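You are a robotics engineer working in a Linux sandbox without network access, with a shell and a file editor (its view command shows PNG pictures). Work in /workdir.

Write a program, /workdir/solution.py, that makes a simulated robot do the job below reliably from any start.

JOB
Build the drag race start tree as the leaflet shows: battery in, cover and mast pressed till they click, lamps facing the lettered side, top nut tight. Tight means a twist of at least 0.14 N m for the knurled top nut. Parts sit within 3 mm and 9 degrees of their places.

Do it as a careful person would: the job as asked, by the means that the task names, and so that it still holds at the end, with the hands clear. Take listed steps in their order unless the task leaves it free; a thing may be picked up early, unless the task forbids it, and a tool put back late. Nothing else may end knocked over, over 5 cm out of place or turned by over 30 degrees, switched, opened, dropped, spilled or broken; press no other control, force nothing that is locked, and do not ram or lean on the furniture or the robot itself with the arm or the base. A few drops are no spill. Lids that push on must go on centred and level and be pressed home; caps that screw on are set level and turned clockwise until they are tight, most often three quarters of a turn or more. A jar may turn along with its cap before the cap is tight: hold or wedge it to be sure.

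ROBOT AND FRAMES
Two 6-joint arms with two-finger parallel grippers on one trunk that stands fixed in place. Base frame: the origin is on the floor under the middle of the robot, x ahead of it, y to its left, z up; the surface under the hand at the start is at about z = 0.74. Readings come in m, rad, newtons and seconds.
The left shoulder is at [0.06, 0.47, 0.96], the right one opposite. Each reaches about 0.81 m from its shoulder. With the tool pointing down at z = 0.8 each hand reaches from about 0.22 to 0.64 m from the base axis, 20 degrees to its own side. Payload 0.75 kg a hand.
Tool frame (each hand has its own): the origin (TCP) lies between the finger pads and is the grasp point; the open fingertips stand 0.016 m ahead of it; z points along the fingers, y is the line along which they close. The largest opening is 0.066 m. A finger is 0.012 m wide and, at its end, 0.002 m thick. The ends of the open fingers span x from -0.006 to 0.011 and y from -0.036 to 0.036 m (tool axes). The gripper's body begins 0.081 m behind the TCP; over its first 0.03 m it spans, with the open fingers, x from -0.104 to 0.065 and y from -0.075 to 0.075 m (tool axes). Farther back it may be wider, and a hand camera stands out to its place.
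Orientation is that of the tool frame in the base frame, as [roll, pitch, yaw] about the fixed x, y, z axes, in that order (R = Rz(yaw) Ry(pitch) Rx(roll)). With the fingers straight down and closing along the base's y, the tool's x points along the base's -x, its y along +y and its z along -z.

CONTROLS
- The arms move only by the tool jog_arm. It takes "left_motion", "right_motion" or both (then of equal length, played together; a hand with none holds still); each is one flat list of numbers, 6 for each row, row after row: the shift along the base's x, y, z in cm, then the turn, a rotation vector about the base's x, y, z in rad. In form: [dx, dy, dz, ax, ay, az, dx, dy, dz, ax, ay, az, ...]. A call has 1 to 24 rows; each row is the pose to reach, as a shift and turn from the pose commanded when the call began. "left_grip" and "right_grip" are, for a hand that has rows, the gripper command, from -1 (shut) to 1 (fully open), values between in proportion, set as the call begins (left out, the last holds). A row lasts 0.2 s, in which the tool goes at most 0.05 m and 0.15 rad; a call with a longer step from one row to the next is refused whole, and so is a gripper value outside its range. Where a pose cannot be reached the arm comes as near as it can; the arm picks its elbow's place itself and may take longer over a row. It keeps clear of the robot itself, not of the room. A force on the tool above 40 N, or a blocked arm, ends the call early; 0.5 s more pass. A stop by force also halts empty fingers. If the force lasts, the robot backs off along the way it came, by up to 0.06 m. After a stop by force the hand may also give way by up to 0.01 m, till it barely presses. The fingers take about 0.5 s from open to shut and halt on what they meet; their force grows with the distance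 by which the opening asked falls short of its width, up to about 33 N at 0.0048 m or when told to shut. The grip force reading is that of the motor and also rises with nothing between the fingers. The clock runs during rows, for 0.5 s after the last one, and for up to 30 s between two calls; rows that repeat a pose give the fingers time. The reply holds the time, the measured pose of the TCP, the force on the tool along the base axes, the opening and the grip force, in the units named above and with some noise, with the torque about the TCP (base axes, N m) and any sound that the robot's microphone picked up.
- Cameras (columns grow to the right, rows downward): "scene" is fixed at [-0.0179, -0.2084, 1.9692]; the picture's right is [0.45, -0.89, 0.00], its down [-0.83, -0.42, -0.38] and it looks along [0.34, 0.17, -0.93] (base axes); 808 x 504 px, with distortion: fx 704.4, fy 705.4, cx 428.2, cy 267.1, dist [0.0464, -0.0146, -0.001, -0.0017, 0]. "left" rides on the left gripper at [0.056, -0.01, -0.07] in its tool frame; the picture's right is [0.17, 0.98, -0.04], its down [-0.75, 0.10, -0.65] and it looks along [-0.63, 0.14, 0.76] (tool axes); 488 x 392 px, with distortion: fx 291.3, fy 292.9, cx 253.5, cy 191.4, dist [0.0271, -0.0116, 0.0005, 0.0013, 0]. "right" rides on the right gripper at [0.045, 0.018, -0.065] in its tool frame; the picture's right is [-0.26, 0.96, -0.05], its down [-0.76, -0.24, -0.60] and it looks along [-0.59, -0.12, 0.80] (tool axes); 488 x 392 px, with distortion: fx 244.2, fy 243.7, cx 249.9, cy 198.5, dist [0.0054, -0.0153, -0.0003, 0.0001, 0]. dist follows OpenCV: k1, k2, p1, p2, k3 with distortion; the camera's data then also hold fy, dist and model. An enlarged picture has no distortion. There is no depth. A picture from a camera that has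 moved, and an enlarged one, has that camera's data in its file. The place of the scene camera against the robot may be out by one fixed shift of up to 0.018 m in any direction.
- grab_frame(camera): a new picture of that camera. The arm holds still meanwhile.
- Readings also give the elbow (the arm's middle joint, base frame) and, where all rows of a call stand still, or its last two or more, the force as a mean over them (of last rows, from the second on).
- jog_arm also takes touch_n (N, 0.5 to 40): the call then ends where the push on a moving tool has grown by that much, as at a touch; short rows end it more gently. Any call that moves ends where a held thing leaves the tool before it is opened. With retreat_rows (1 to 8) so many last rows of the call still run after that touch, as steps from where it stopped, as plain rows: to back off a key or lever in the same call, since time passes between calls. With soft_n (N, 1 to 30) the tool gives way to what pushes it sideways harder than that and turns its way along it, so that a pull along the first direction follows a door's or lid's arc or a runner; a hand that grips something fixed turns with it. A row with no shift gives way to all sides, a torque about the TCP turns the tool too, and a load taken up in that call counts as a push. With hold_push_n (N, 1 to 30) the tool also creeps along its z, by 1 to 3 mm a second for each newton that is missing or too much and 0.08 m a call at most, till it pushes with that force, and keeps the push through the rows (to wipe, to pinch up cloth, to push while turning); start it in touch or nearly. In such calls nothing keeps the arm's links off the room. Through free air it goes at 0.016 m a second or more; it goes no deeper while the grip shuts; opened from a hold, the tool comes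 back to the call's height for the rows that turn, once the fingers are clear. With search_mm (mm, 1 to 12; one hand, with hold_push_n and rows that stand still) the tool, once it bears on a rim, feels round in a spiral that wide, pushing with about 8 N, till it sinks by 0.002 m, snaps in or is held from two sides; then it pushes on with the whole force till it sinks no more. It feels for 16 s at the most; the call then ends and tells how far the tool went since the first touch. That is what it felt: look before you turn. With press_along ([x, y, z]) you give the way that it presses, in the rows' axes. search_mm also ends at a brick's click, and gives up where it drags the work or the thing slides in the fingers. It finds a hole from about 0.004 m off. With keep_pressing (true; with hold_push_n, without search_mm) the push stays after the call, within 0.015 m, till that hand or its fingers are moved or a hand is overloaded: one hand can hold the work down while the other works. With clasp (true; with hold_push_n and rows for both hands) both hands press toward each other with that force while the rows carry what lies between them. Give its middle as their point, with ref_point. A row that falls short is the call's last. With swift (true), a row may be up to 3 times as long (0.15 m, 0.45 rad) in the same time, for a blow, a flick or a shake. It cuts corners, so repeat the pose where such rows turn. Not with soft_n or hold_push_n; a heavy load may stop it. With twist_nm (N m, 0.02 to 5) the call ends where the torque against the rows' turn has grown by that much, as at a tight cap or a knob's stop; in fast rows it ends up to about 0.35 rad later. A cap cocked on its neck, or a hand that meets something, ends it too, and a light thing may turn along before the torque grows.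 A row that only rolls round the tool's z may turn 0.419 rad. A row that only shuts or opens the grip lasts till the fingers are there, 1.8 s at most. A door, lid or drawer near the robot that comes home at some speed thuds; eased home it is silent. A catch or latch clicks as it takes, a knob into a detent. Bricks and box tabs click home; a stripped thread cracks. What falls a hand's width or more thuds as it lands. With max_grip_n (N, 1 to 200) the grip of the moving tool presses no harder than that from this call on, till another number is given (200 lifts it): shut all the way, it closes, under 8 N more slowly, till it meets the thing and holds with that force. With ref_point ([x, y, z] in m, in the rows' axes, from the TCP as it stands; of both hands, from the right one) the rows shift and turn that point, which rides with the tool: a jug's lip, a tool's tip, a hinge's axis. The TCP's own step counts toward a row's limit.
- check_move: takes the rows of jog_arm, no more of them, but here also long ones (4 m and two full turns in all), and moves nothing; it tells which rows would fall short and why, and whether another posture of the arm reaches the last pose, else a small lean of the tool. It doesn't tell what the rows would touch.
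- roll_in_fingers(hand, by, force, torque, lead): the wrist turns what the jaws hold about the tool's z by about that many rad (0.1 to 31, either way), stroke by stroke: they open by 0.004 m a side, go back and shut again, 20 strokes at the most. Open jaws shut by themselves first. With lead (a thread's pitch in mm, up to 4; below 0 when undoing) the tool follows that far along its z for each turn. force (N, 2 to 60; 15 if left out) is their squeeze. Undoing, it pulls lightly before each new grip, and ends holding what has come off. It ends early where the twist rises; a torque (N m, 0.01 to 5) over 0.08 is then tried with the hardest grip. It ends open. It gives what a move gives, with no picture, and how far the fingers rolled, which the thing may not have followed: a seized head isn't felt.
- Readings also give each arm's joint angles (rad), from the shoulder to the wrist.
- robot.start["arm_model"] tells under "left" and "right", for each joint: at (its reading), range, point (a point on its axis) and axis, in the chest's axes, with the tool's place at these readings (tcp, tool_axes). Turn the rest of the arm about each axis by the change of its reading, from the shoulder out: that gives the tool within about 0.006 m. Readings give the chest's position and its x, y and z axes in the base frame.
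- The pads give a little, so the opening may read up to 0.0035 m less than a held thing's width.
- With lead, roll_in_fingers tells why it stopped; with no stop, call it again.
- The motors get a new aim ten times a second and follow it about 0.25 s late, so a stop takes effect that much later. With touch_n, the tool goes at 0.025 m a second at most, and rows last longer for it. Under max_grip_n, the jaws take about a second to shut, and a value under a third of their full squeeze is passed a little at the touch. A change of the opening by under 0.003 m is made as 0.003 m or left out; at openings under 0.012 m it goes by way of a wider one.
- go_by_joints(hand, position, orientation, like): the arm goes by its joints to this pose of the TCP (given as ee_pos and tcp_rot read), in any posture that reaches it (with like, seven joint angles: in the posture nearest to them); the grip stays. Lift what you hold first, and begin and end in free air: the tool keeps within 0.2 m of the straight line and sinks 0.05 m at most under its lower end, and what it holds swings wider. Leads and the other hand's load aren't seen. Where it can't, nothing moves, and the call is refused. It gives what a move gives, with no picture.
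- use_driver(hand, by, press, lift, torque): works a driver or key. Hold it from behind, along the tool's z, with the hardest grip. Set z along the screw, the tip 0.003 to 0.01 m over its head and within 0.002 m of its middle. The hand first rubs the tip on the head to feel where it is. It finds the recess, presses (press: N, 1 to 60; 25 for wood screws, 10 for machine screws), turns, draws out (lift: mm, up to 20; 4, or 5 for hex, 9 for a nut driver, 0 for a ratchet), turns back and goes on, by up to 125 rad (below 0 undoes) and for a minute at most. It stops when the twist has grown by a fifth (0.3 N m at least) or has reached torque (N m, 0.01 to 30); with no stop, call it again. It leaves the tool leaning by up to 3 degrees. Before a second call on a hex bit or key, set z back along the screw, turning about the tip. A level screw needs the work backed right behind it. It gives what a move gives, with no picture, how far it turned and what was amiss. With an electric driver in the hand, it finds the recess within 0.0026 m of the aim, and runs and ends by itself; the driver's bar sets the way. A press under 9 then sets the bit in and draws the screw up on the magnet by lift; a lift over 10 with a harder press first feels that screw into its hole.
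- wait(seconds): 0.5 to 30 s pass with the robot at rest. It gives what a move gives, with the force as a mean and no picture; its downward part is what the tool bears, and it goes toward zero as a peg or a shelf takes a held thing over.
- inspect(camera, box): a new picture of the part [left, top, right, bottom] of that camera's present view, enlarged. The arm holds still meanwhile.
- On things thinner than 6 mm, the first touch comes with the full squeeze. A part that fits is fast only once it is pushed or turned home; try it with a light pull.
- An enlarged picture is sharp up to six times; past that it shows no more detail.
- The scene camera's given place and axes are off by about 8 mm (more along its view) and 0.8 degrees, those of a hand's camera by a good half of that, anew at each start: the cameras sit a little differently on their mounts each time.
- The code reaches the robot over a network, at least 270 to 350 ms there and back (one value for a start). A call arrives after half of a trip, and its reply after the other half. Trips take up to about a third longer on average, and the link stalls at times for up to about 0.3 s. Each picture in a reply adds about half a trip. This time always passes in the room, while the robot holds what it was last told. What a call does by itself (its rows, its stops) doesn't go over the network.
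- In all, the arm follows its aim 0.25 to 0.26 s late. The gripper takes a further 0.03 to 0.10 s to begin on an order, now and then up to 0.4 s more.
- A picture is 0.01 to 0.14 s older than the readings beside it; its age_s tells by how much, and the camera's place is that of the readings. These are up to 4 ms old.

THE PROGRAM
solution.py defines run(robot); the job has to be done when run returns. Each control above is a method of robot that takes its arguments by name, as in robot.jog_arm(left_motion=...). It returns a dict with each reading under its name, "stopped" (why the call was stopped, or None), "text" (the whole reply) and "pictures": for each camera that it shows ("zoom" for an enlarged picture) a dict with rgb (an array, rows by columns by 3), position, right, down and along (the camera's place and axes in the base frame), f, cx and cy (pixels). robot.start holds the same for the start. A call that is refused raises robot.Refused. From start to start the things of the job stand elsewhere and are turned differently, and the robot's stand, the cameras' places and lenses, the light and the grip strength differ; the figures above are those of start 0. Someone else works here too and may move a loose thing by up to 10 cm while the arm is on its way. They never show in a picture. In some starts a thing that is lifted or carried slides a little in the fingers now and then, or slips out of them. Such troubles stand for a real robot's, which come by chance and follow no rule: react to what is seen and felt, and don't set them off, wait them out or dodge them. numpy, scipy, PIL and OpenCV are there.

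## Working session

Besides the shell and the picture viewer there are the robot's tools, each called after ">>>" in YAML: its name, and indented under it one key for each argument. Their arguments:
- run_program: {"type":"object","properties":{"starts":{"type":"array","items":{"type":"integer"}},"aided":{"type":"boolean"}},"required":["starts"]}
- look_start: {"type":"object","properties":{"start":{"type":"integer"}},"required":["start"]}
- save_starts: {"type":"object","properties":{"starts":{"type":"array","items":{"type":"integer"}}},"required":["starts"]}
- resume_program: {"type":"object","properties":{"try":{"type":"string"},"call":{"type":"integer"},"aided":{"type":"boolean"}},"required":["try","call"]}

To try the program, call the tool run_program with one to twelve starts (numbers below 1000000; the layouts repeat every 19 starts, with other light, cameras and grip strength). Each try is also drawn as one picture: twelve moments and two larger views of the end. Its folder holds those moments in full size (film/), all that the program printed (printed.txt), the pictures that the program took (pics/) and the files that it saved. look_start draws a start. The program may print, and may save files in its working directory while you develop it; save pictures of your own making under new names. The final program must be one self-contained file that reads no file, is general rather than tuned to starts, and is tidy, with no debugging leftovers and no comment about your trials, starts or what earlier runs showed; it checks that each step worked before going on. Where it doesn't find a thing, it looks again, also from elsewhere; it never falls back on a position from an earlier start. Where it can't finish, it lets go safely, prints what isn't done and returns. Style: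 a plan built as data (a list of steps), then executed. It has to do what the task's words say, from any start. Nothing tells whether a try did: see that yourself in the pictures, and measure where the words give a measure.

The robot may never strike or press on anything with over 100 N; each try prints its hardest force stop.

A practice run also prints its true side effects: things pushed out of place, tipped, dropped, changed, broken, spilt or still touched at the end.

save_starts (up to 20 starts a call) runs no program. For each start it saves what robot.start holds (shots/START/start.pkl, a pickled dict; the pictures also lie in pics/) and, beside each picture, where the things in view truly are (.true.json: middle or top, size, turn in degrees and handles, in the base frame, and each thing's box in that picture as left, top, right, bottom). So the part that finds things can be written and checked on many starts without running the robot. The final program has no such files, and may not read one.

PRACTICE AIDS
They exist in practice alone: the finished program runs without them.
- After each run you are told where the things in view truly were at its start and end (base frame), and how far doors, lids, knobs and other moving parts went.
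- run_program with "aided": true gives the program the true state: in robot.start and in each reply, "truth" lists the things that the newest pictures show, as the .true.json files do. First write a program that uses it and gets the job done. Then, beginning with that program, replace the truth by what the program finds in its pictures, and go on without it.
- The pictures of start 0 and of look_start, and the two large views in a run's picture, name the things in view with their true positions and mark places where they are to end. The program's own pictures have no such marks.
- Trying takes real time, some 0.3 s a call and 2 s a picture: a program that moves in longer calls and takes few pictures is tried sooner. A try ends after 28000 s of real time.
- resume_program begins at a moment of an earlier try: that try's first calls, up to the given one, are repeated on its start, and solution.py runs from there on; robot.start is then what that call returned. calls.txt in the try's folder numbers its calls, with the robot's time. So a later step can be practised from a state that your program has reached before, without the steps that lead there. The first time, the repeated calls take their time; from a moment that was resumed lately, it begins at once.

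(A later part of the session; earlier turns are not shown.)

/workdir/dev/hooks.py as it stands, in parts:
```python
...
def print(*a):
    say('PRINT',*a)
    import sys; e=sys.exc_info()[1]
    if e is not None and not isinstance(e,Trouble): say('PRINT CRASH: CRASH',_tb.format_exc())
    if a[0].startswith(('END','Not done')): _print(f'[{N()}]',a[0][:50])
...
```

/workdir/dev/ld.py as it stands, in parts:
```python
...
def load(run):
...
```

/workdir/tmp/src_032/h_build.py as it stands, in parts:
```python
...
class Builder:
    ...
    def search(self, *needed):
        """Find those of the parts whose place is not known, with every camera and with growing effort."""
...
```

View /workdir/runs/032_start248/film.png

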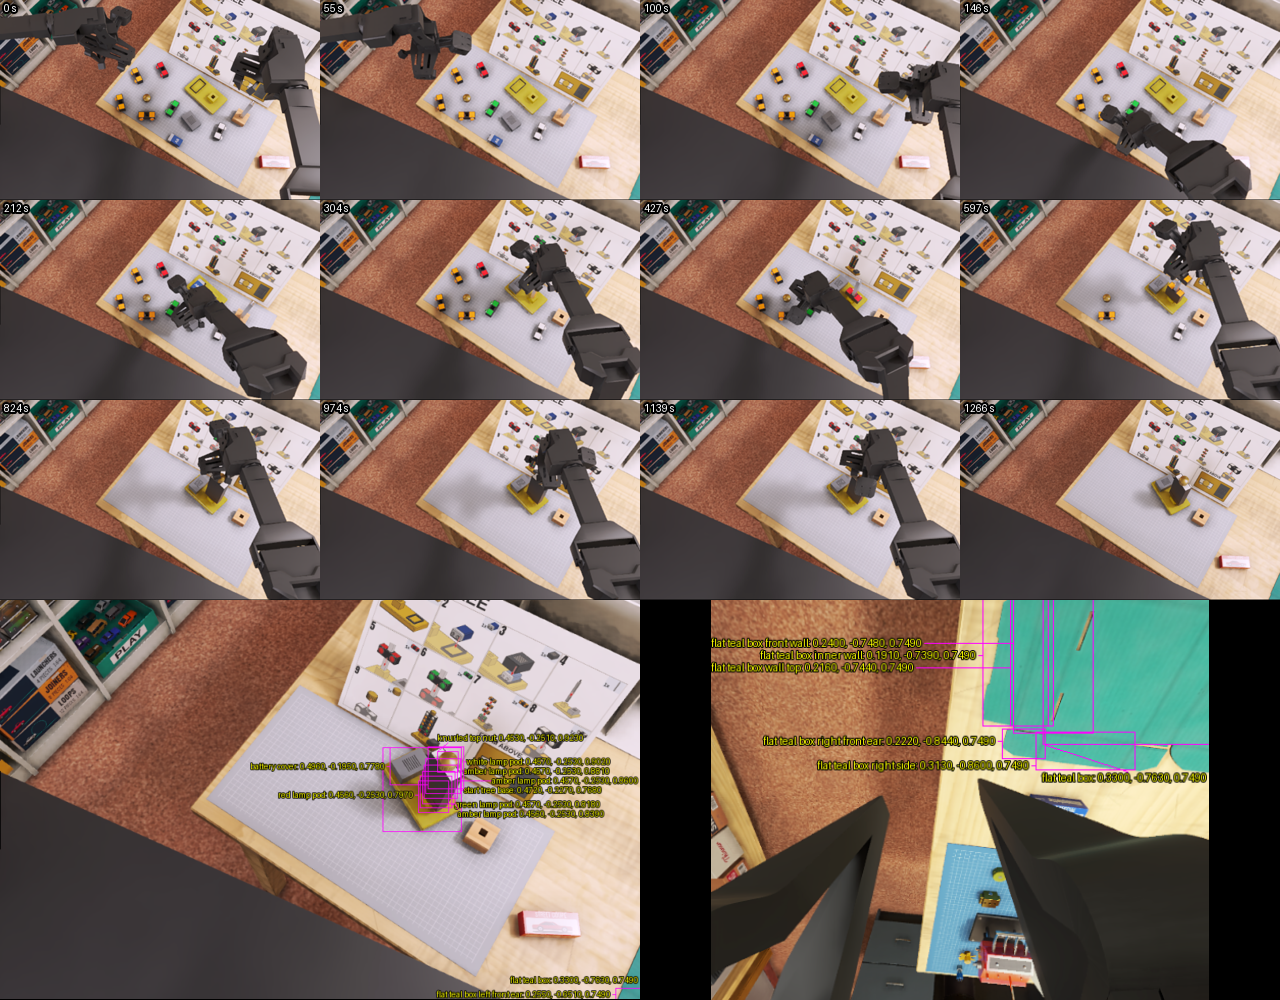

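```bash
cd /workdir && f() { dev/tq 032_start$1 $2 $3 | grep -v -e learn -e cand -e SEARCH -e "mouth" | sed -E 's/( [0-9.-]+\/[0-9]+){3,}( [0-9.-]+\/[0-9]+)/ ..\2/'; }; f 248 470 530 | grep -E "TWIST|refit"; echo; f 245 745 795 | grep -E "TWIST|refit|PRINT|SEAT"; echo; f 246 140 200; echo; f 247 120 260 | grep -v -e home_in -e "refit base" -e held | head -40
```

```text
[488] TWIST 0.02 5.0 idle 0.12 
[496] refit base True 0.72/1530 [-0.1 -0. -0. 0. 0. -0.]
[523] TWIST 0.23 5.0 idle 0.12 [0.25 0.27 0.24 0.25 0.17 0.37 0.3 0.24 0.23 0.17 0.36 0.36]
[528] refit base True 0.38/848 0.59/883 [6.3 -9.5 0. 0. 0. -10.4]

[750] refit base True 0.71/1394 [-0. -0.1 -0. 0. 0. -0.]
[769] PRINT screw the top nut tight: the right arm was stopped: stopped in row 3 (right hand): the held thing left the tool
[775] refit base True 0.69/675 [0.1 0.2 0. -0. 0. -2.5]
[775] SEAT nut 0.94/132 [-0.2 -0.5 1.3 -0.2 1.2 0.1]
[781] refit base True 0.62/1503 [-0.5 -0.8 -0. -0. -0. -0.]
[790] TWIST 0.30 5.0 idle 0.17 [0.48 0.47]
[795] refit base True 0.74/1325 [0.4 0. -0. -0. 0. -0.]
[795] SEAT nut 0.92/132 [0.2 -0.2 0.8 0.4 -0.1 0.2]

[143] home_in 3 calls [0.4 0.7 -0.3 0.2 -0. 0.1]
[145] gripped w 36.7 33.0
[150] held cover 0.91/509 0.91/509 [0.5 0.4 0.2 -0.4 -0. -0.3]
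[150] refit base True 0.62/801 [0.1 -0.1 -0. -0. -0. -0.]
[154] home_in 3 calls [-0.2 -0.3 1.7 -0.2 -0.1 0.3]
[155] lower [-0.8 1.4 5.6 -3. -6.2 0.3] F [0. -1.2 4.7] w 36.7
[156] WIGGLE [0.1 -1.5 8.1 -3.4 -6.6 0.] F [-8.2 8.7 -0.4] w 36.7
[157] rub [0.6 -1.6 2.5 -0.6 -0.6 -0.2] F [-13. 15.1 2.8] w 36.7
[158] press 2 [0.1 -1.9 1.9 -0.6 -0.5 -0.2] F [-1.3 -1.4 5.6] w 36.7
[159] lower [1.1 -1.7 2.1 -0.8 -0.5 -0.1] F [-3.1 2.4 9.3] w 36.7
[160] press 6 [0.5 -1.1 1.9 -0.6 -0.3 -0.1] F [1.8 -2.8 8.8] w 36.7
[165] refit base True 0.70/267 [0.5 -0.2 -0. -0. 0. -0.4]
[165] SEAT cover 1.00/555 [-0.3 -0.1 1.3 -0.1 0.2 0.2]
[165] PRESSHOME
[168] home_in 2 calls [0.4 0.3 0.5 -0.1 -0.3 -0.]
[171] press 10 [-0.9 1.2 24.7] F [-1.7 1.3 10.6] w 0.0
[172] press 16 [-0.9 1.1 24.9] F [-1.9 2.5 15.6] w 0.0
[173] press 22 [-0.8 0.9 25.5] F [0.3 -1.4 18.5] w 0.0
[174] press 28 [-0.8 1.4 24.2] F [4.6 -6.1 22.7] w 0.0
[175] press 33 [-0.8 1.4 24.2] F [15.2 -19.7 27.2] w 0.0
[178] PRINT press the cover on till it clicks: the cover did not click
[183] refit base True 0.68/331 [-0.1 0. -0. -0. 0. -0.]
[183] SEAT cover 1.00/559 [-0.1 -0.3 1.3 -0.3 0.1 0.1]
[183] PRESSHOME
[186] home_in 2 calls [-0.4 -0.1 -1.2 -0.1 -0.2 -0.1]
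[189] press 10 [0.6 0.4 23.9] F [4.5 -5.4 11.6] w 0.0
[190] !jog_arm: None | heard: snap
[190] press 16 [0.1 0.6 22.5] F [1.1 -2.5 14.1] w 0.0
[193] ===== press the mast in till it clicks t=534
[193] PICK mast right w12 tilt0 cost1.1
[199] refit mast True 0.91/400 [0.1 0.1 0. 0. 0. 0.3]

[128] gripped w 38.2 27.7
[135] lower [-3.6 0.1 5.4 2.3 -6.2 0.1] F [1.6 1.1 3.] w 38.2
[136] WIGGLE [3.2 -0.3 8.2 2.8 -7.2 -0.6] F [-3.6 -1.5 -2.5] w 38.2
[137] rub [4.4 1.6 4.4 0.8 -1.2 -0.6] F [-11.1 -6.3 3.3] w 38.2
[138] press 3 [4. 1.5 4.2 0.9 -1.1 -0.6] F [-3.7 -0.6 6.8] w 38.2
[139] lower [4.5 0.8 3.3 0.9 -1.1 -0.6] F [-4.7 -3.2 14.4] w 38.2
[140] WIGGLE [2.6 0.5 3.3 1. -0.8 -0.8] F [-1.3 0. 8.1] w 38.2
[141] WIGGLE [0.6 0.9 3.5 1. -0.6 -0.7] F [-2. 0. 10.] w 38.2
[152] lower [-1.1 -2.5 6.3 6.7 -0.4 -0.6] F [-2.6 -1.9 7.5] w 38.2
[153] WIGGLE [-1.9 4.1 7.7 7. -0.8 0.1] F [-0.5 -3. -1.1] w 38.2
[154] rub [-1.1 5.8 4.8 0.4 -0.3 0.4] F [-3.1 -9.9 3.1] w 38.2
[155] press 2 [-1.3 5.3 4.4 0.3 -0.3 0.3] F [0.6 -4.4 4.8] w 38.2
[156] lower [-1.5 5.6 4.4 0.4 -0.3 0.4] F [-0.6 -4.5 12.4] w 38.2
[157] WIGGLE [-1.9 4.6 3.9 0.3 -0.2 0.1] F [4.3 2.8 8.] w 38.2
[158] WIGGLE [-1.6 4.1 4. 0.4 -0.1 0.] F [0. -1. 7.6] w 38.2
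[166] lower [-0.9 3.5 6.8 -6.3 0.9 0.1] F [0.9 -0.6 4.7] w 38.2
[167] lower [-0.9 3.1 6.6 -6.4 0.8 0.1] F [1.1 -0.4 3.2] w 38.2
[168] WIGGLE [-1.1 0.4 6.7 -6.6 1.2 -0.1] F [-0.5 4.6 -2.1] w 38.2
[169] rub [0.1 -4. 4.4 -0.4 0.6 -0.6] F [4.9 7.4 -2.] w 38.2
[170] press 3 [-0.2 -4.4 4.8 -0.4 0.6 -0.4] F [-2.8 -0.3 6.8] w 38.2
[171] lower [0.3 -4.5 4.7 -0.4 0.5 -0.4] F [-4. 0. 13.] w 38.2
[172] WIGGLE [-0.3 -4.3 4.7 -0.6 0.5 -0.2] F [-4.3 -2.2 6.4] w 38.2
[173] WIGGLE [-0.8 -4.4 4.7 -0.7 0.6 0.1] F [0.6 0. 6.5] w 38.2
[184] lower [1.3 -0.2 7.9 -2.6 6.6 -0.] F [0.7 -0.2 6.7] w 38.2
[185] lower [1.7 0. 7.9 -2.6 6.5 -0.] F [-0.2 -0.2 11.2] w 38.2
[186] WIGGLE [-2.8 0.5 7.8 -2.9 7.2 -0.3] F [2.7 1.3 2.1] w 38.2
[187] rub [-5.5 -0.6 5.6 -0.8 1.4 -0.3] F [9.7 5.3 -2.8] w 38.2
[188] press 2 [-5.6 -1.1 4.9 -0.8 1.3 -0.2] F [8.4 4. 7.6] w 38.2
[189] lower [-5.2 -1.4 4.7 -0.7 1.4 -0.3] F [-1.4 -4.5 13.3] w 38.2
[190] WIGGLE [-5.3 -1.5 4.5 -0.7 1.4 -0.3] F [1.8 1.5 8.] w 38.2
[191] WIGGLE [-5.3 -1.5 4.5 -0.7 1.4 -0.1] F [1.8 0.9 7.7] w 38.2
[193] PRINT press the cover on till it clicks: the cover did not go in
[195] SETDOWN cover [0. 0. 0. 0. 0. 0.]
[207] refit cover True 0.91/321 [-1.1 -0. -0. -0. -0. 0.1]
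[207] PICK cover right w39 tilt0 cost3.9
[209] refit cover True 0.91/321 [0. -0. -0. -0. 0. -0.1]
[216] gripped w 38.2 28.2
[227] lower [-2.9 0.6 6. 2.6 -6.3 -0.1] F [1.7 0.4 2.9] w 38.2
[228] WIGGLE [2.6 -1.4 7.4 2.8 -7. -0.7] F [1.6 1. -4.4] w 38.2
[229] rub [5.1 0.9 5.4 1.1 -1.2 -0.9] F [-9.4 -4.8 3.2] w 38.2
```

```bash
cd /workdir && cat > dev/t47.py <<'EOF'
# corner-first statistics
import glob,re,numpy as np,sys
def vec(l): return np.array(re.search(r'\] +\S+(?: \d+)? \[([^\]]*)\]',l).group(1).split(),float)
for d in sorted(sum((glob.glob('/workdir/runs/%s_start*'%r) for r in sys.argv[1:]),[])):
    L=[l for l in open(d+'/trace.txt') if re.search(r'\] +(lower|WIGGLE|rub|press \d+) ',l)]; out=[]
    for i,l in enumerate(L):
        if ' rub ' in l:
            a,b,c,e=vec(L[i-2]),vec(L[i-1]),vec(l),vec(L[i+1])
            out.append('%.1f>%.1f d%.1f e%.1f z%.1f'%(a[2],b[2],np.hypot(*(b-a)[:2]),np.hypot(*c[:2]),e[2]))
    if out: print(d[-12:-9]+'/'+d[-3:],' | '.join(out))
EOF
python3 dev/t47.py 028 029 031 032
```

```text
028/208 8.1>7.5 d1.8 e2.8 z4.9 | 4.2>4.6 d2.6 e2.8 z1.4
028/209 7.6>8.2 d5.9 e5.8 z4.8 | 6.3>6.4 d3.0 e2.0 z3.6
028/210 6.1>6.2 d3.0 e1.3 z1.9
028/213 5.8>6.9 d2.7 e1.3 z1.2
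028/214 5.3>7.0 d3.6 e1.4 z1.0
028/215 4.9>5.1 d2.3 e0.7 z1.5
028/216 6.1>6.1 d2.7 e0.7 z2.9
028/218 4.3>5.8 d3.7 e1.4 z-0.6
029/218 8.1>9.1 d2.1 e1.4 z3.8 | 4.4>5.1 d2.4 e1.8 z1.1
029/219 6.6>5.8 d2.5 e1.2 z0.2
029/221 6.1>6.7 d2.0 e1.8 z2.2
029/223 6.2>7.0 d3.7 e1.9 z1.5
029/226 7.0>7.6 d3.3 e2.8 z5.4
029/230 5.6>6.7 d3.9 e0.9 z3.0
029/236 4.5>4.9 d4.0 e1.8 z0.6
029/237 5.6>6.2 d3.3 e0.7 z2.8
029/238 6.6>6.9 d2.4 e0.9 z1.5
031/208 6.6>9.3 d3.2 e4.3 z7.1 | 9.0>8.8 d1.6 e1.3 z6.5 | 6.4>6.6 d3.0 e0.8 z2.1
031/210 6.2>8.3 d3.7 e2.5 z2.1
031/213 6.9>7.1 d3.3 e2.0 z2.4
031/214 6.1>6.4 d2.1 e0.2 z1.1
031/215 8.1>8.3 d5.0 e4.0 z4.9 | 5.4>6.0 d2.8 e0.6 z3.5
032/206 9.6>10.2 d1.8 e1.9 z6.8 | 6.0>5.1 d2.9 e0.9 z3.4
032/240 5.9>6.0 d1.2 e0.9 z1.4
032/241 5.5>6.0 d3.9 e1.2 z1.3
032/242 5.2>5.6 d2.1 e1.7 z1.4
032/243 6.3>7.7 d3.9 e2.4 z1.7
032/244 6.2>5.7 d2.8 e1.1 z5.2
032/245 5.6>6.4 d4.9 e1.6 z0.9
032/246 5.6>8.1 d3.0 e1.7 z1.9
032/247 5.4>8.2 d6.8 e4.7 z4.2 | 6.3>7.7 d6.6 e5.9 z4.4 | 6.6>6.7 d2.7 e4.0 z4.8 | 7.9>7.8 d4.5 e5.5 z4.9 | 6.0>7.4 d5.9 e5.2 z4.6 | 6.5>6.6 d1.9 e0.6 z0.2
032/248 4.6>5.5 d4.5 e1.5 z0.6
032/249 6.3>7.5 d4.9 e3.8 z4.6 | 7.4>8.2 d5.3 e5.2 z4.9 | 6.3>5.3 d2.3 e3.8 z4.3 | 6.4>5.3 d2.8 e1.7 z2.1
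032/250 5.4>5.8 d2.0 e1.0 z0.5
```

```bash
cd /workdir && ls start0/pics shots/1/pics 2>/dev/null; python3 - <<'EOF'
import json,glob
f=glob.glob('/workdir/shots/1/pics/*scene*.true.json')[0]
t=json.load(open(f)); 
t=t if isinstance(t,list) else t.get('things',t)
for e in t:
    if 'teal' not in json.dumps(e) and 'pod' not in json.dumps(e): print(json.dumps(e)[:400])
EOF
grep -h "SEAT battery" runs/032_start*/trace.txt | sed 's/  */ /g'
```

```text
shots/1/pics:
000_left.json
000_left.png
000_left.true.json
000_right.json
000_right.png
000_right.true.json
000_scene.json
000_scene.png
000_scene.true.json

start0/pics:
000_left.json
000_left.png
000_right.json
000_right.png
000_scene.json
000_scene.png
{"name": "start tree base", "centre": [0.464, -0.212, 0.768], "size": [0.14, 0.08, 0.038], "yaw": 68.0, "tilt": 0, "foot_top_z": [0.749, 0.787], "box": [480, 240, 584, 347]}
{"name": "block battery", "centre": [0.264, -0.178, 0.758], "size": [0.026, 0.048, 0.017], "yaw": 173.0, "tilt": 0, "foot_top_z": [0.749, 0.766], "box": [412, 375, 450, 413]}
{"name": "battery cover", "centre": [0.348, -0.202, 0.76], "size": [0.039, 0.061, 0.023], "yaw": -29.0, "tilt": 0, "foot_top_z": [0.749, 0.772], "box": [457, 325, 505, 381]}
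{"name": "square mast", "centre": [0.429, -0.354, 0.833], "size": [0.012, 0.012, 0.158], "yaw": -100.0, "tilt": 0, "foot_top_z": [0.754, 0.912], "box": [606, 327, 645, 370]}
{"name": "knurled top nut", "centre": [0.364, -0.024, 0.759], "size": [0.027, 0.027, 0.02], "yaw": 11.0, "tilt": 0, "foot_top_z": [0.749, 0.769], "box": [372, 265, 392, 287]}
{"name": "boxed car", "centre": [0.328, -0.501, 0.762], "size": [0.088, 0.037, 0.028], "yaw": -68.0, "tilt": 0, "foot_top_z": [0.747, 0.776], "box": [637, 475, 720, 517]}
{"name": "start tree leaflet", "centre": [0.636, -0.24, 0.88], "size": [0.42, 0.193, 0.265], "yaw": -99.0, "tilt": 0, "foot_top_z": [0.747, 1.013], "box": [459, -9, 840, 356]}
[64] SEAT battery 0.82/445 [-0.4 -1.3 2.5 -0.6 -0.4 0.5]
[138] SEAT battery 0.83/466 [-0. -0.3 0.9 -0.1 -0.5 -0. ]
[91] SEAT battery 0.79/422 [ 0.6 0.1 0.3 -0.3 -0.3 -0.1]
[86] SEAT battery 0.91/422 [-0.3 0.4 0.2 -0.1 0. -0.1]
[129] SEAT battery 0.83/425 [ 0.3 0.6 1. -0.1 0.3 -0.5]
[159] SEAT battery 0.89/417 [-0.7 -0.6 0.9 -0.7 0.4 0. ]
[69] SEAT battery 0.77/440 [-0.4 -0.3 0.3 0.2 -0.8 0. ]
[177] SEAT battery 0.88/424 [-0.3 0.3 -0.4 -1.1 0.1 0.1]
[135] SEAT battery 0.78/424 [ 0.6 0.4 -0. -0.9 -0.8 0. ]
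[85] SEAT battery 0.86/471 [-0.9 0.2 0.2 -0.1 -0.1 -0.2]
[70] SEAT battery 0.72/450 [-0.6 -0.1 -0.8 -0.4 -1.3 -0.3]
[190] SEAT battery 0.60/449 0.87/412 [-1.4 0.4 -0.5 -0.7 -1.1 -0.2]
[191] SEAT battery 0.87/422 [-0. 0.5 -0.7 -0.2 -0.3 0. ]
```

View /workdir/start0/pics/000_scene.png

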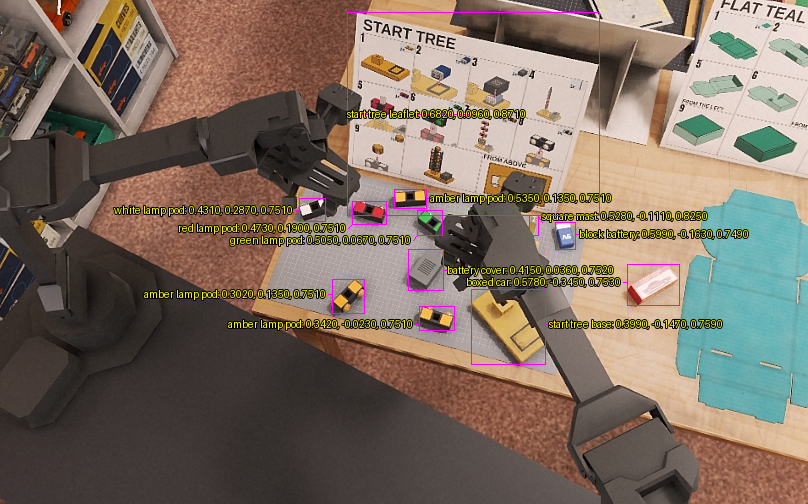

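```bash
cd /workdir && diff -rq src tmp/src_032; grep -n "def hooks" -A10 src/g_plan.py; grep -n "def put_in" -A11 src/h_build.py
```

```text
336:    def hooks(self, arm, seat):
337-        """The corners by which the held cover can be hooked on, the easiest first: way out, point and lean."""
338-        hooks = []
339-        for out in rectangle(1, 1, 0):
340-            corner = out * (self.bench.held.corners.max(0) - 3 * MM)
341-            lean = shift(*corner) @ frame(turn((-0.06 * out[1], 0.1 * out[0], 0))) @ shift(*-corner)
342-            hooks.append((seat @ lean @ inverse(arm.load), (out, corner, lean)))
343-        hooks.sort(key=lambda entry: -arm.calibration.joints(entry[0])[2])
344-        return [hooks[0][1]] + [hook for tool, hook in hooks[1:] if self.strain(arm, tool) < np.inf]
345-
346-    def pressing(self, seat, height):
262:    def put_in(self, part, rise):
263-        """Bring a part into its place, unless it is there already, and let go of it."""
264-        if not self.sits(part, rise):
265-            self.insert(part)
266-            self.arm.lower(self.height - part.release + 2 * MM, 5 * MM)
267-            if not part.release:
268-                self.arm.press(-6 * UP)
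269-            self.let_go(self.bench.base.pose @ part.seat)
270-        self.check_seat(part, rise)
271-
272-    def press_home(self, part):
273-        """Press on top of the cover with shut fingers, or on the mast's shoulder with the fingers round its stud."""
```

```bash
cd /workdir && wc -l src/* && ls dev
```

```text
    87 src/a_geom.py
   199 src/b_view.py
   307 src/c_edges.py
   163 src/d_shapes.py
   348 src/e_arm.py
   481 src/f_bench.py
   379 src/g_plan.py
   407 src/h_build.py
    51 src/i_run.py
  2422 total
build.sh
common.py
e1.py
e2.py
e_drop.py
ed.py
hooks.py
lay.py
ld.py
mont.py
overview.py
overview2.py
pshapes.py
rs.py
sm
t1.py
t10.py
t11.py
t12.py
t13.py
t14.py
t15.py
t16.py
t17.py
t18.py
t19.py
t2.py
t20.py
t21.py
t22.py
t23.py
t24.py
t25.py
t26.py
t3.py
t30.py
t31.py
t32.py
t33.py
t34.py
t35.py
t36.py
t37.py
t38.py
t38b.py
t38c.py
t39.py
t4.py
t40.py
t41.py
t42.py
t43.py
t44.py
t45.py
t46.py
t47.py
t5.py
t6.py
t7.py
t8.py
t9.py
t_chain.py
t_kin.py
t_view.py
tq
tr
x1.py
x2.py
x3.py
x4.py
x5.py
x6.py
x7.py
xlib.py
```

```bash
cd /workdir && cat src/h_build.py
```

```text
# ---------------------------------------------------------------- the work

FIRM_TWIST, TIGHT_TWIST = 0.22, 0.17     # N m on the nut: aimed at, and the least that is taken for tight


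class Builder:
    """Carries out the steps. Each can be begun anew after a Trouble, once recover has emptied the hand."""

    def __init__(self, robot, parts):
        self.link = Link(robot)
        self.arms = [Arm(self.link, name) for name in ("left", "right")]
        self.bench = Bench(self.link, self.arms, parts)
        self.planner = Planner(self.bench)
        self.arm = None        # the arm that is out over the mat
        self.move = None       # the move that is under way
        self.twin = np.eye(4)  # the seat, in the base's frame, that the held part is bound for
        self.touch_up = np.zeros(3)
        self.rounds = 0        # how often the mat has been searched
        self.misses = 0        # how often the present part has failed to go in
        self.moments = []      # the wrist's torque readings while it turns the nut; most are its own friction

    # ---- getting about and looking

    def use(self, arm):
        """Only one arm at a time is out over the mat."""
        if self.arm not in (None, arm):
            self.travel(self.arm.calibration.tool(self.planner.parking(self.arm)))
        self.arm = arm

    def travel(self, goal, width=None):
        self.arm.follow(self.planner.path(self.arm, goal), width)

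    def look_round(self, arm, needed, effort):
        """Look over the mat with a hand's camera, till the arm is calibrated and the needed parts are found."""
        bench = self.bench
        for pose in self.planner.lookouts(arm, (0.8 * self.rounds) % 2.0):
            if len(arm.calibration.samples) < 3 or needed & set(bench.missing()):
                self.use(arm)
                self.travel(pose, FULL_WIDTH)
                bench.find(bench.overview([bench.look(arm)]), effort)

    def search(self, *needed):
        """Find those of the parts whose place is not known, with every camera and with growing effort."""
        needed, bench = set(needed), self.bench
        for effort in (1, 2):
            if needed & set(bench.missing()):
                self.rounds += 1
                self.use(None)
                bench.review(effort)
                for arm in self.arms:
                    self.look_round(arm, needed, effort)
        for part in needed & set(bench.missing()):
            raise Trouble(f"the {part.name} was not found")

    def close_look(self, *points):
        return [self.bench.look(self.arm), self.arm.picture(np.vstack(points))]

    def locate(self, part, views):
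        if not self.bench.refit(self.arm, part, views):
            raise Trouble(f"the {part.name} is not to be seen where it was")

    # ---- taking and setting down

    @property
    def gripping(self):
        return -4 * MM < self.arm.width - self.move.width < 3 * MM

    def check_grip(self):
        if not self.gripping:
            raise Trouble(f"the fingers do not hold the {self.move.part.name}")

    def take_hold(self, move):
        arm, part, planned = move.arm, move.part, move.part.pose
        self.use(arm)
        self.move = move
        self.travel(shift(z=hover_height(part)) @ planned @ move.grasp, move.opening)
        self.locate(part, [self.bench.look(arm)])
        if part.kind is NUT and part.pose[2, 2] > 0.9:
            part.pose = frame(planned[:3, :3], part.pose[:3, 3])
        if norm(gap(planned, part.pose) / np.repeat([8 * MM, 0.2], 3)) > 1:
            raise Trouble(f"the {part.name} lies otherwise than it seemed")
        tool = part.pose @ move.grasp
        clear = shift(z=16 * MM + abs(tool[2, 1]) * move.opening / 2) @ tool
        arm.glide(shift(z=6 * MM) @ clear)
        if not arm.home_in(clear, within=0.8 * MM):
            raise Trouble(f"something keeps the fingers from the {part.name}")
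        arm.sink_to(tool[2, 3])
        arm.grip(0, rows=3)
        if not self.gripping:
            self.bench.forget(part)
        self.check_grip()
        arm.load = shift(*apply(inverse(arm.pose), apply(tool, TIP)) * (1, 0, 1) - TIP) @ inverse(move.hold)

    def pick(self, move):
        self.take_hold(move)
        arm, start = self.arm, self.arm.pose
        self.bench.held = move.part
        arm.glide(shift(z=30 * MM) @ start, 4 * MM)
        if arm.pose[2, 3] < start[2, 3] + 15 * MM and arm.reading("ft_force")[2] < -10:
            arm.resume()
            self.let_go(move.part.pose)
            raise Trouble(f"the {move.part.name} does not come away")

    def let_go(self, pose):
        """Open the fingers on a part that has come to lie at this pose, and draw the hand off upward."""
        arm, part = self.arm, self.move.part
        self.bench.held = None
        self.bench.put(part, pose)
        arm.press(0 * UP)
        arm.grip(max(self.move.opening, arm.width + 4 * MM), rows=2)
        arm.glide(self.planner.raised(arm, arm.pose, arm.pose[2, 3] + hover_height(part)), 6 * MM)

    def set_down(self, goal):
        """Put the held part on the mat, as level as the way it sits in the fingers allows."""
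        arm, part = self.arm, self.bench.held
        rim = BLOCK_TOP * MM if part.kind is MAST else 0.0
        for _ in range(3):
            self.travel(shift(z=HOVER) @ goal @ self.move.hold)
            self.bench.refit_held(arm, [self.bench.look(arm)])
            self.check_grip()
            tool = goal @ inverse(arm.load)
            if self.planner.strain(arm, tool, level_view=True) == np.inf:
                tool = goal @ self.move.hold
            arm.glide(shift(z=rim + 14 * MM) @ tool)
            if arm.home_in(shift(z=rim + 8 * MM) @ tool, arm.load[:3, 3], 0.5 * MM if rim else 2 * MM):
                arm.lower(part.lowest(arm.pose @ arm.load) - part.lowest(goal) + 2 * MM)
            if part.lowest(arm.pose @ arm.load) < part.lowest(goal) + 7 * MM:
                break
        self.let_go(goal)
        self.bench.refit(arm, part, [self.bench.look(arm)])

    def slide(self, move):
        """Draw the base, which is too heavy to lift, over the mat."""
        bench = self.bench
        self.take_hold(move)
        way = (move.goal - bench.base.pose)[:3, 3]
        bench.put(bench.base, None)
        self.arm.drag(way)
        self.let_go(move.goal)
        self.locate(bench.base, [bench.look(self.arm)])

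    def ferry(self, part, move):
        """Make a move that brings a part, or a thing that keeps the fingers from it, to a better place."""
        if move is None:
            self.bench.put(part, None)
            raise Trouble(f"no way was found to move the {part.name}")
        self.pick(move)
        self.set_down(move.goal)
        self.search(part, move.part)

    def take_aside(self, part):
        self.ferry(part, self.planner.ferrying(part) or self.planner.unblocking(part))

    def fetch(self, part):
        """Take the part in a grasp with which it can be fitted."""
        for ferried in range(5):
            move = self.planner.next_move(part, ferried)
            if move is not None and move.fits:
                self.twin = inverse(self.bench.base.pose) @ move.goal
                return self.pick(move)
            self.ferry(part, move)
        raise Trouble(f"the {part.name} cannot be grasped")

    # ---- putting parts in

    def over_seat(self, height):
        return shift(*self.touch_up + height * UP) @ self.bench.base.pose @ self.twin

    @property
    def height(self):
        """Of the held part over its seat."""
        return (self.arm.pose @ self.arm.load)[2, 3] - self.over_seat(0)[2, 3]

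    def sits(self, part, rise):
        """Whether a part was last seen square over its seat, and no higher than this."""
        if part.pose is None:
            return False
        seat = self.bench.base.pose @ part.seat
        off = part.place - apply(seat, part.middle)
        swing = wrap(yaw_of(part.pose) - yaw_of(seat), part.kind.period)
        play = 1.9 * MM if part.kind is BATTERY else 3 * MM
        return norm(off[:2]) < play and off[2] < rise and np.hypot(tilt_of(part.pose), swing) < 0.09

    def measure(self, part):
        """Find the held part and the place where it goes in from the same pictures."""
        arm, bench = self.arm, self.bench
        self.travel(self.planner.viewpoint(arm, self.over_seat(part.entry + LEAD_IN) @ inverse(arm.load)))
        views = self.close_look(apply(arm.pose @ arm.load, np.minimum(part.corners, 0.04)),
                                apply(bench.base.pose, bench.mouth(part).rows[:, :3]))
        self.check_grip()
        bench.refit_held(arm, views)
        self.locate(bench.base, views)
        self.touch_up = bench.mouth_error(arm, part, views)
        if not self.planner.workable(arm, self.over_seat(0)):
            raise Trouble(f"the {part.name} has slid in the fingers")

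    def line_up(self, pose):
        arm = self.arm
        arm.glide(shift(z=6 * MM) @ pose @ inverse(arm.load), 5 * MM)
        return arm.home_in(pose @ inverse(arm.load), arm.load[:3, 3])

    def work_down(self, height):
        """Lower the held part to this height, rocking it where it catches; False if it stays caught."""
        arm = self.arm
        arm.lower(self.height - height + 1.5 * MM)
        for sideways in (1.0, 1.8):
            if self.height > height + 1.5 * MM:
                arm.press(*circle(sideways, -4, 8), -3 * UP, point=arm.load[:3, 3])
        return self.height < height + 1.5 * MM

    def straight_in(self, part):
        depth = {BATTERY: part.entry, MAST: part.entry - 3 * MM, POD: 21 * MM, NUT: 5.5 * MM}[part.kind]
        heights = np.linspace(part.entry, part.entry - depth, 2 + int(depth / (8 * MM)))[1:]
        return self.line_up(self.over_seat(part.entry + 3 * MM)) and all(map(self.work_down, heights))

    def corner_first(self, part):
        """Hook one corner of the cover over the rim, draw it against the rim's corner, and lay the cover down."""
        arm = self.arm
        hooks = self.planner.hooks(arm, self.over_seat(0))
        out, corner, lean = hooks[self.misses % len(hooks)]
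        if not self.line_up(self.over_seat(20 * MM) @ shift(*1.6 * MM * out) @ lean):
            return False
        arm.sink_to((self.over_seat(2.6 * MM) @ lean @ inverse(arm.load))[2, 3])
        draw, hook = -1.8 * self.over_seat(0)[:3, :3] @ out, apply(arm.load, corner)
        arm.press(draw / 2, draw, point=hook)
        arm.rub(arm.pose @ arm.load @ inverse(lean) @ inverse(arm.load), draw - UP, hook)
        arm.press(draw / 2 - 3 * UP, point=arm.load[:3, 3])
        return self.height < 2.8 * MM or self.work_down(1.3 * MM)

    def insert(self, part):
        """Take the part and lower it into its place, aiming a little wider after each miss."""
        self.fetch(part)
        way_in = self.corner_first if part.kind is COVER else self.straight_in
        for _ in range(4):
            self.measure(part)
            self.link.clicks = 0
            self.touch_up += about_z(2.4 * self.misses) @ (0.4 * MM * np.sqrt(self.misses % 12), 0, 0)
            if way_in(part) or self.link.clicks:
                return self.check_grip()
            self.misses += 1
            self.arm.press(0 * UP)
            self.arm.glide(shift(z=part.entry + LEAD_IN - self.height) @ self.arm.pose, 3 * MM)
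        raise Trouble(f"the {part.name} did not go in")

    def check_seat(self, part, rise):
        """See that a part that was let go sits in its place, no higher than this."""
        arm, bench = self.move.arm, self.bench
        self.use(arm)
        lookout = self.over_seat(max(part.release + hover_height(part), part.entry)) @ self.move.hold
        way = gap(arm.pose, lookout)
        if norm(way[:2]) > 20 * MM:
            self.travel(lookout, self.move.opening)
        elif way[2] > 10 * MM:
            arm.glide(self.planner.raised(arm, arm.pose, lookout[2, 3]), 6 * MM)
        views = self.close_look(apply(bench.base.pose @ part.seat, part.corners))
        self.locate(bench.base, views)
        part.pose = bench.find_in_seat(arm, part, views)
        if not self.sits(part, rise):
            raise Trouble(f"the {part.name} does not sit in its place")

    def put_in(self, part, rise):
        """Bring a part into its place, unless it is there already, and let go of it."""
        if not self.sits(part, rise):
            self.insert(part)
            self.arm.lower(self.height - part.release + 2 * MM, 5 * MM)
            if not part.release:
                self.arm.press(-6 * UP)
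            self.let_go(self.bench.base.pose @ part.seat)
        self.check_seat(part, rise)

    def press_home(self, part):
        """Press on top of the cover with shut fingers, or on the mast's shoulder with the fingers round its stud."""
        arm, bench = self.arm, self.bench
        tool, top = arm.pose, part.corners[:, 2].max()
        if part.kind is MAST:
            top = MAST_NECK * MM * part.scale
            arm, tool = self.planner.pressing(bench.base.pose @ part.seat, top)
            self.use(arm)
            self.travel(shift(z=HOVER) @ tool, self.move.opening)
            self.locate(bench.base, [bench.look(arm)])
        tool = frame(tool[:3, :3], apply(bench.base.pose @ part.seat, top * UP)) @ shift(*-TIP)
        arm.glide(shift(z=16 * MM) @ tool)
        arm.home_in(shift(z=(3 if part.kind is MAST else 8) * MM) @ tool, within=0.8 * MM)
        arm.grip(0, rows=3)
        arm.lower(arm.pose[2, 3] - tool[2, 3] + 2 * MM)
        for force in (10, 16, 22, 28, 33):
            if not self.link.clicks and arm.pose[2, 3] > tool[2, 3] - 8 * MM:
                arm.press(-force * UP)
        self.let_go(bench.base.pose @ part.seat)

    def mark_done(self, part):
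        part.seated = True
        self.bench.put(self.bench.base, self.bench.base.pose)
        self.misses = self.link.clicks = 0

    # ---- the nut

    def wind_back(self, part):
        """Let go of the nut, turn the wrist back, and take hold again with the wrist's axis on the stud."""
        arm, bench = self.arm, self.bench
        arm.press(0 * UP)
        arm.grip(self.move.width + 20 * MM, rows=2)
        arm.follow(arm.arc(arm.q, np.r_[arm.q[:5], arm.chain.limits[5, 0] + 0.2]))
        views = self.close_look(apply(bench.base.pose, bench.mouth(part).rows[:, :3]))
        self.locate(bench.base, views)
        self.touch_up = bench.mouth_error(arm, part, views)
        part.pose = shift(z=3 * MM) @ bench.base.pose @ part.seat
        tool = frame(about_z(yaw_of(arm.pose @ frame(DOWN))) @ DOWN, self.over_seat(TIP[2] + 7 * MM)[:3, 3])
        if norm(gap(arm.pose, tool)[:3]) > 10 * MM:
            arm.glide(shift(z=4 * MM) @ tool, 5 * MM)
        arm.home_in(tool, np.zeros(3))
        arm.grip(0, rows=3)
        self.check_grip()

    def turn_nut(self, bearing):
        """One stroke of the wrist, bearing down so that the base stays put; gives the greatest twist that it felt."""
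        arm, twists, greatest = self.arm, [0.0], 0.0
        arm.press(-bearing * UP)
        while arm.q[5] < arm.chain.limits[5, 1] - 0.4 and greatest < FIRM_TWIST and min(twists[-20:]) < 0.08:
            arm.roll(0.3 if twists[-1] < 0.08 else 0.06)
            self.moments.append(arm.reading("moment")[2])
            twists.append(self.moments[-1] - np.median(self.moments[:60]))
            greatest = max(greatest, min(twists[-2:]))
        return greatest

    # ---- after a mishap

    def recover(self):
        """Empty the hand: put back what it still holds, and note where a lost part may have gone."""
        arm, part = self.arm, self.bench.held
        if part is not None:
            arm.grip(0, rows=2)
            if self.gripping:
                arm.press(0 * UP)
                return self.set_down(part.pose)
            seat = None if self.bench.base.pose is None else self.bench.base.pose @ part.seat
            self.let_go(seat if seat is not None and norm(gap(seat, arm.pose @ arm.load)[:2]) < 8 * MM else None)
        elif self.move is not None and arm is not None and arm.pose[2, 3] < 0.21:
            self.let_go(self.move.part.pose)

    # ---- the steps

    def survey(self, _):
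        bench = self.bench
        if not len(bench.bare):
            for arm in self.arms:
                arm.follow(arm.arc(arm.q, self.planner.parking(arm)))
            bench.find(bench.find_mat())
        for arm in self.arms:
            self.look_round(arm, set(bench.parts), 0)
        self.search(*set(bench.parts) - {bench.block})
        bench.first_poses = [(part, part.pose) for part in bench.standing()]

    def make_room(self, _):
        """Slide the base within easy reach, and take aside what the tree would shut in."""
        planner, base = self.planner, self.bench.base
        self.search(*set(self.bench.parts) - {self.bench.block})
        planner.choose_site()
        if planner.site is not None:
            for _ in self.bench.parts:
                if planner.in_the_way():
                    self.take_aside(planner.in_the_way()[0])
            move, planner.site = None if planner.in_the_way() else planner.sliding(), None
            if move is None:
                raise Trouble("there is no room to slide the base")
            self.slide(move)
        for part in self.bench.standing(base, self.bench.block, self.bench.mast):
            if planner.shut_in(part):
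                self.take_aside(part)

    def lay_in(self, part):
        self.search(self.bench.base, part)
        self.put_in(part, 2.2 * MM)
        self.mark_done(part)

    def click_in(self, part):
        self.search(self.bench.base, *[part] * (not self.link.clicks))
        if not self.link.clicks:
            self.put_in(part, 0.75 * part.entry)
        if not self.link.clicks:
            self.press_home(part)
        if not self.link.clicks:
            raise Trouble(f"the {part.name} did not click")
        self.mark_done(part)

    def screw_on(self, part):
        bench, bearing = self.bench, 5.0
        self.search(bench.base, part)
        if self.sits(part, 0.7 * part.entry):
            self.check_seat(part, 0.7 * part.entry)
        else:
            self.insert(part)
            bench.held, part.pose = None, shift(z=5 * MM) @ bench.base.pose @ part.seat
            self.turn_nut(bearing)
        twist = 0.0
        for _ in range(12):
            before = bench.base.pose
            self.wind_back(part)
            if twist > 0.08:
                bearing = np.clip(bearing + (3 if abs(gap(before, bench.base.pose)[5]) > 0.1 else -2), 1, 12)
            twist = self.turn_nut(bearing)
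            if twist > TIGHT_TWIST:
                self.let_go(bench.base.pose @ part.seat)
                self.check_seat(part, 3.5 * MM)
                return self.mark_done(part)
        raise Trouble("the nut does not get tight")
```

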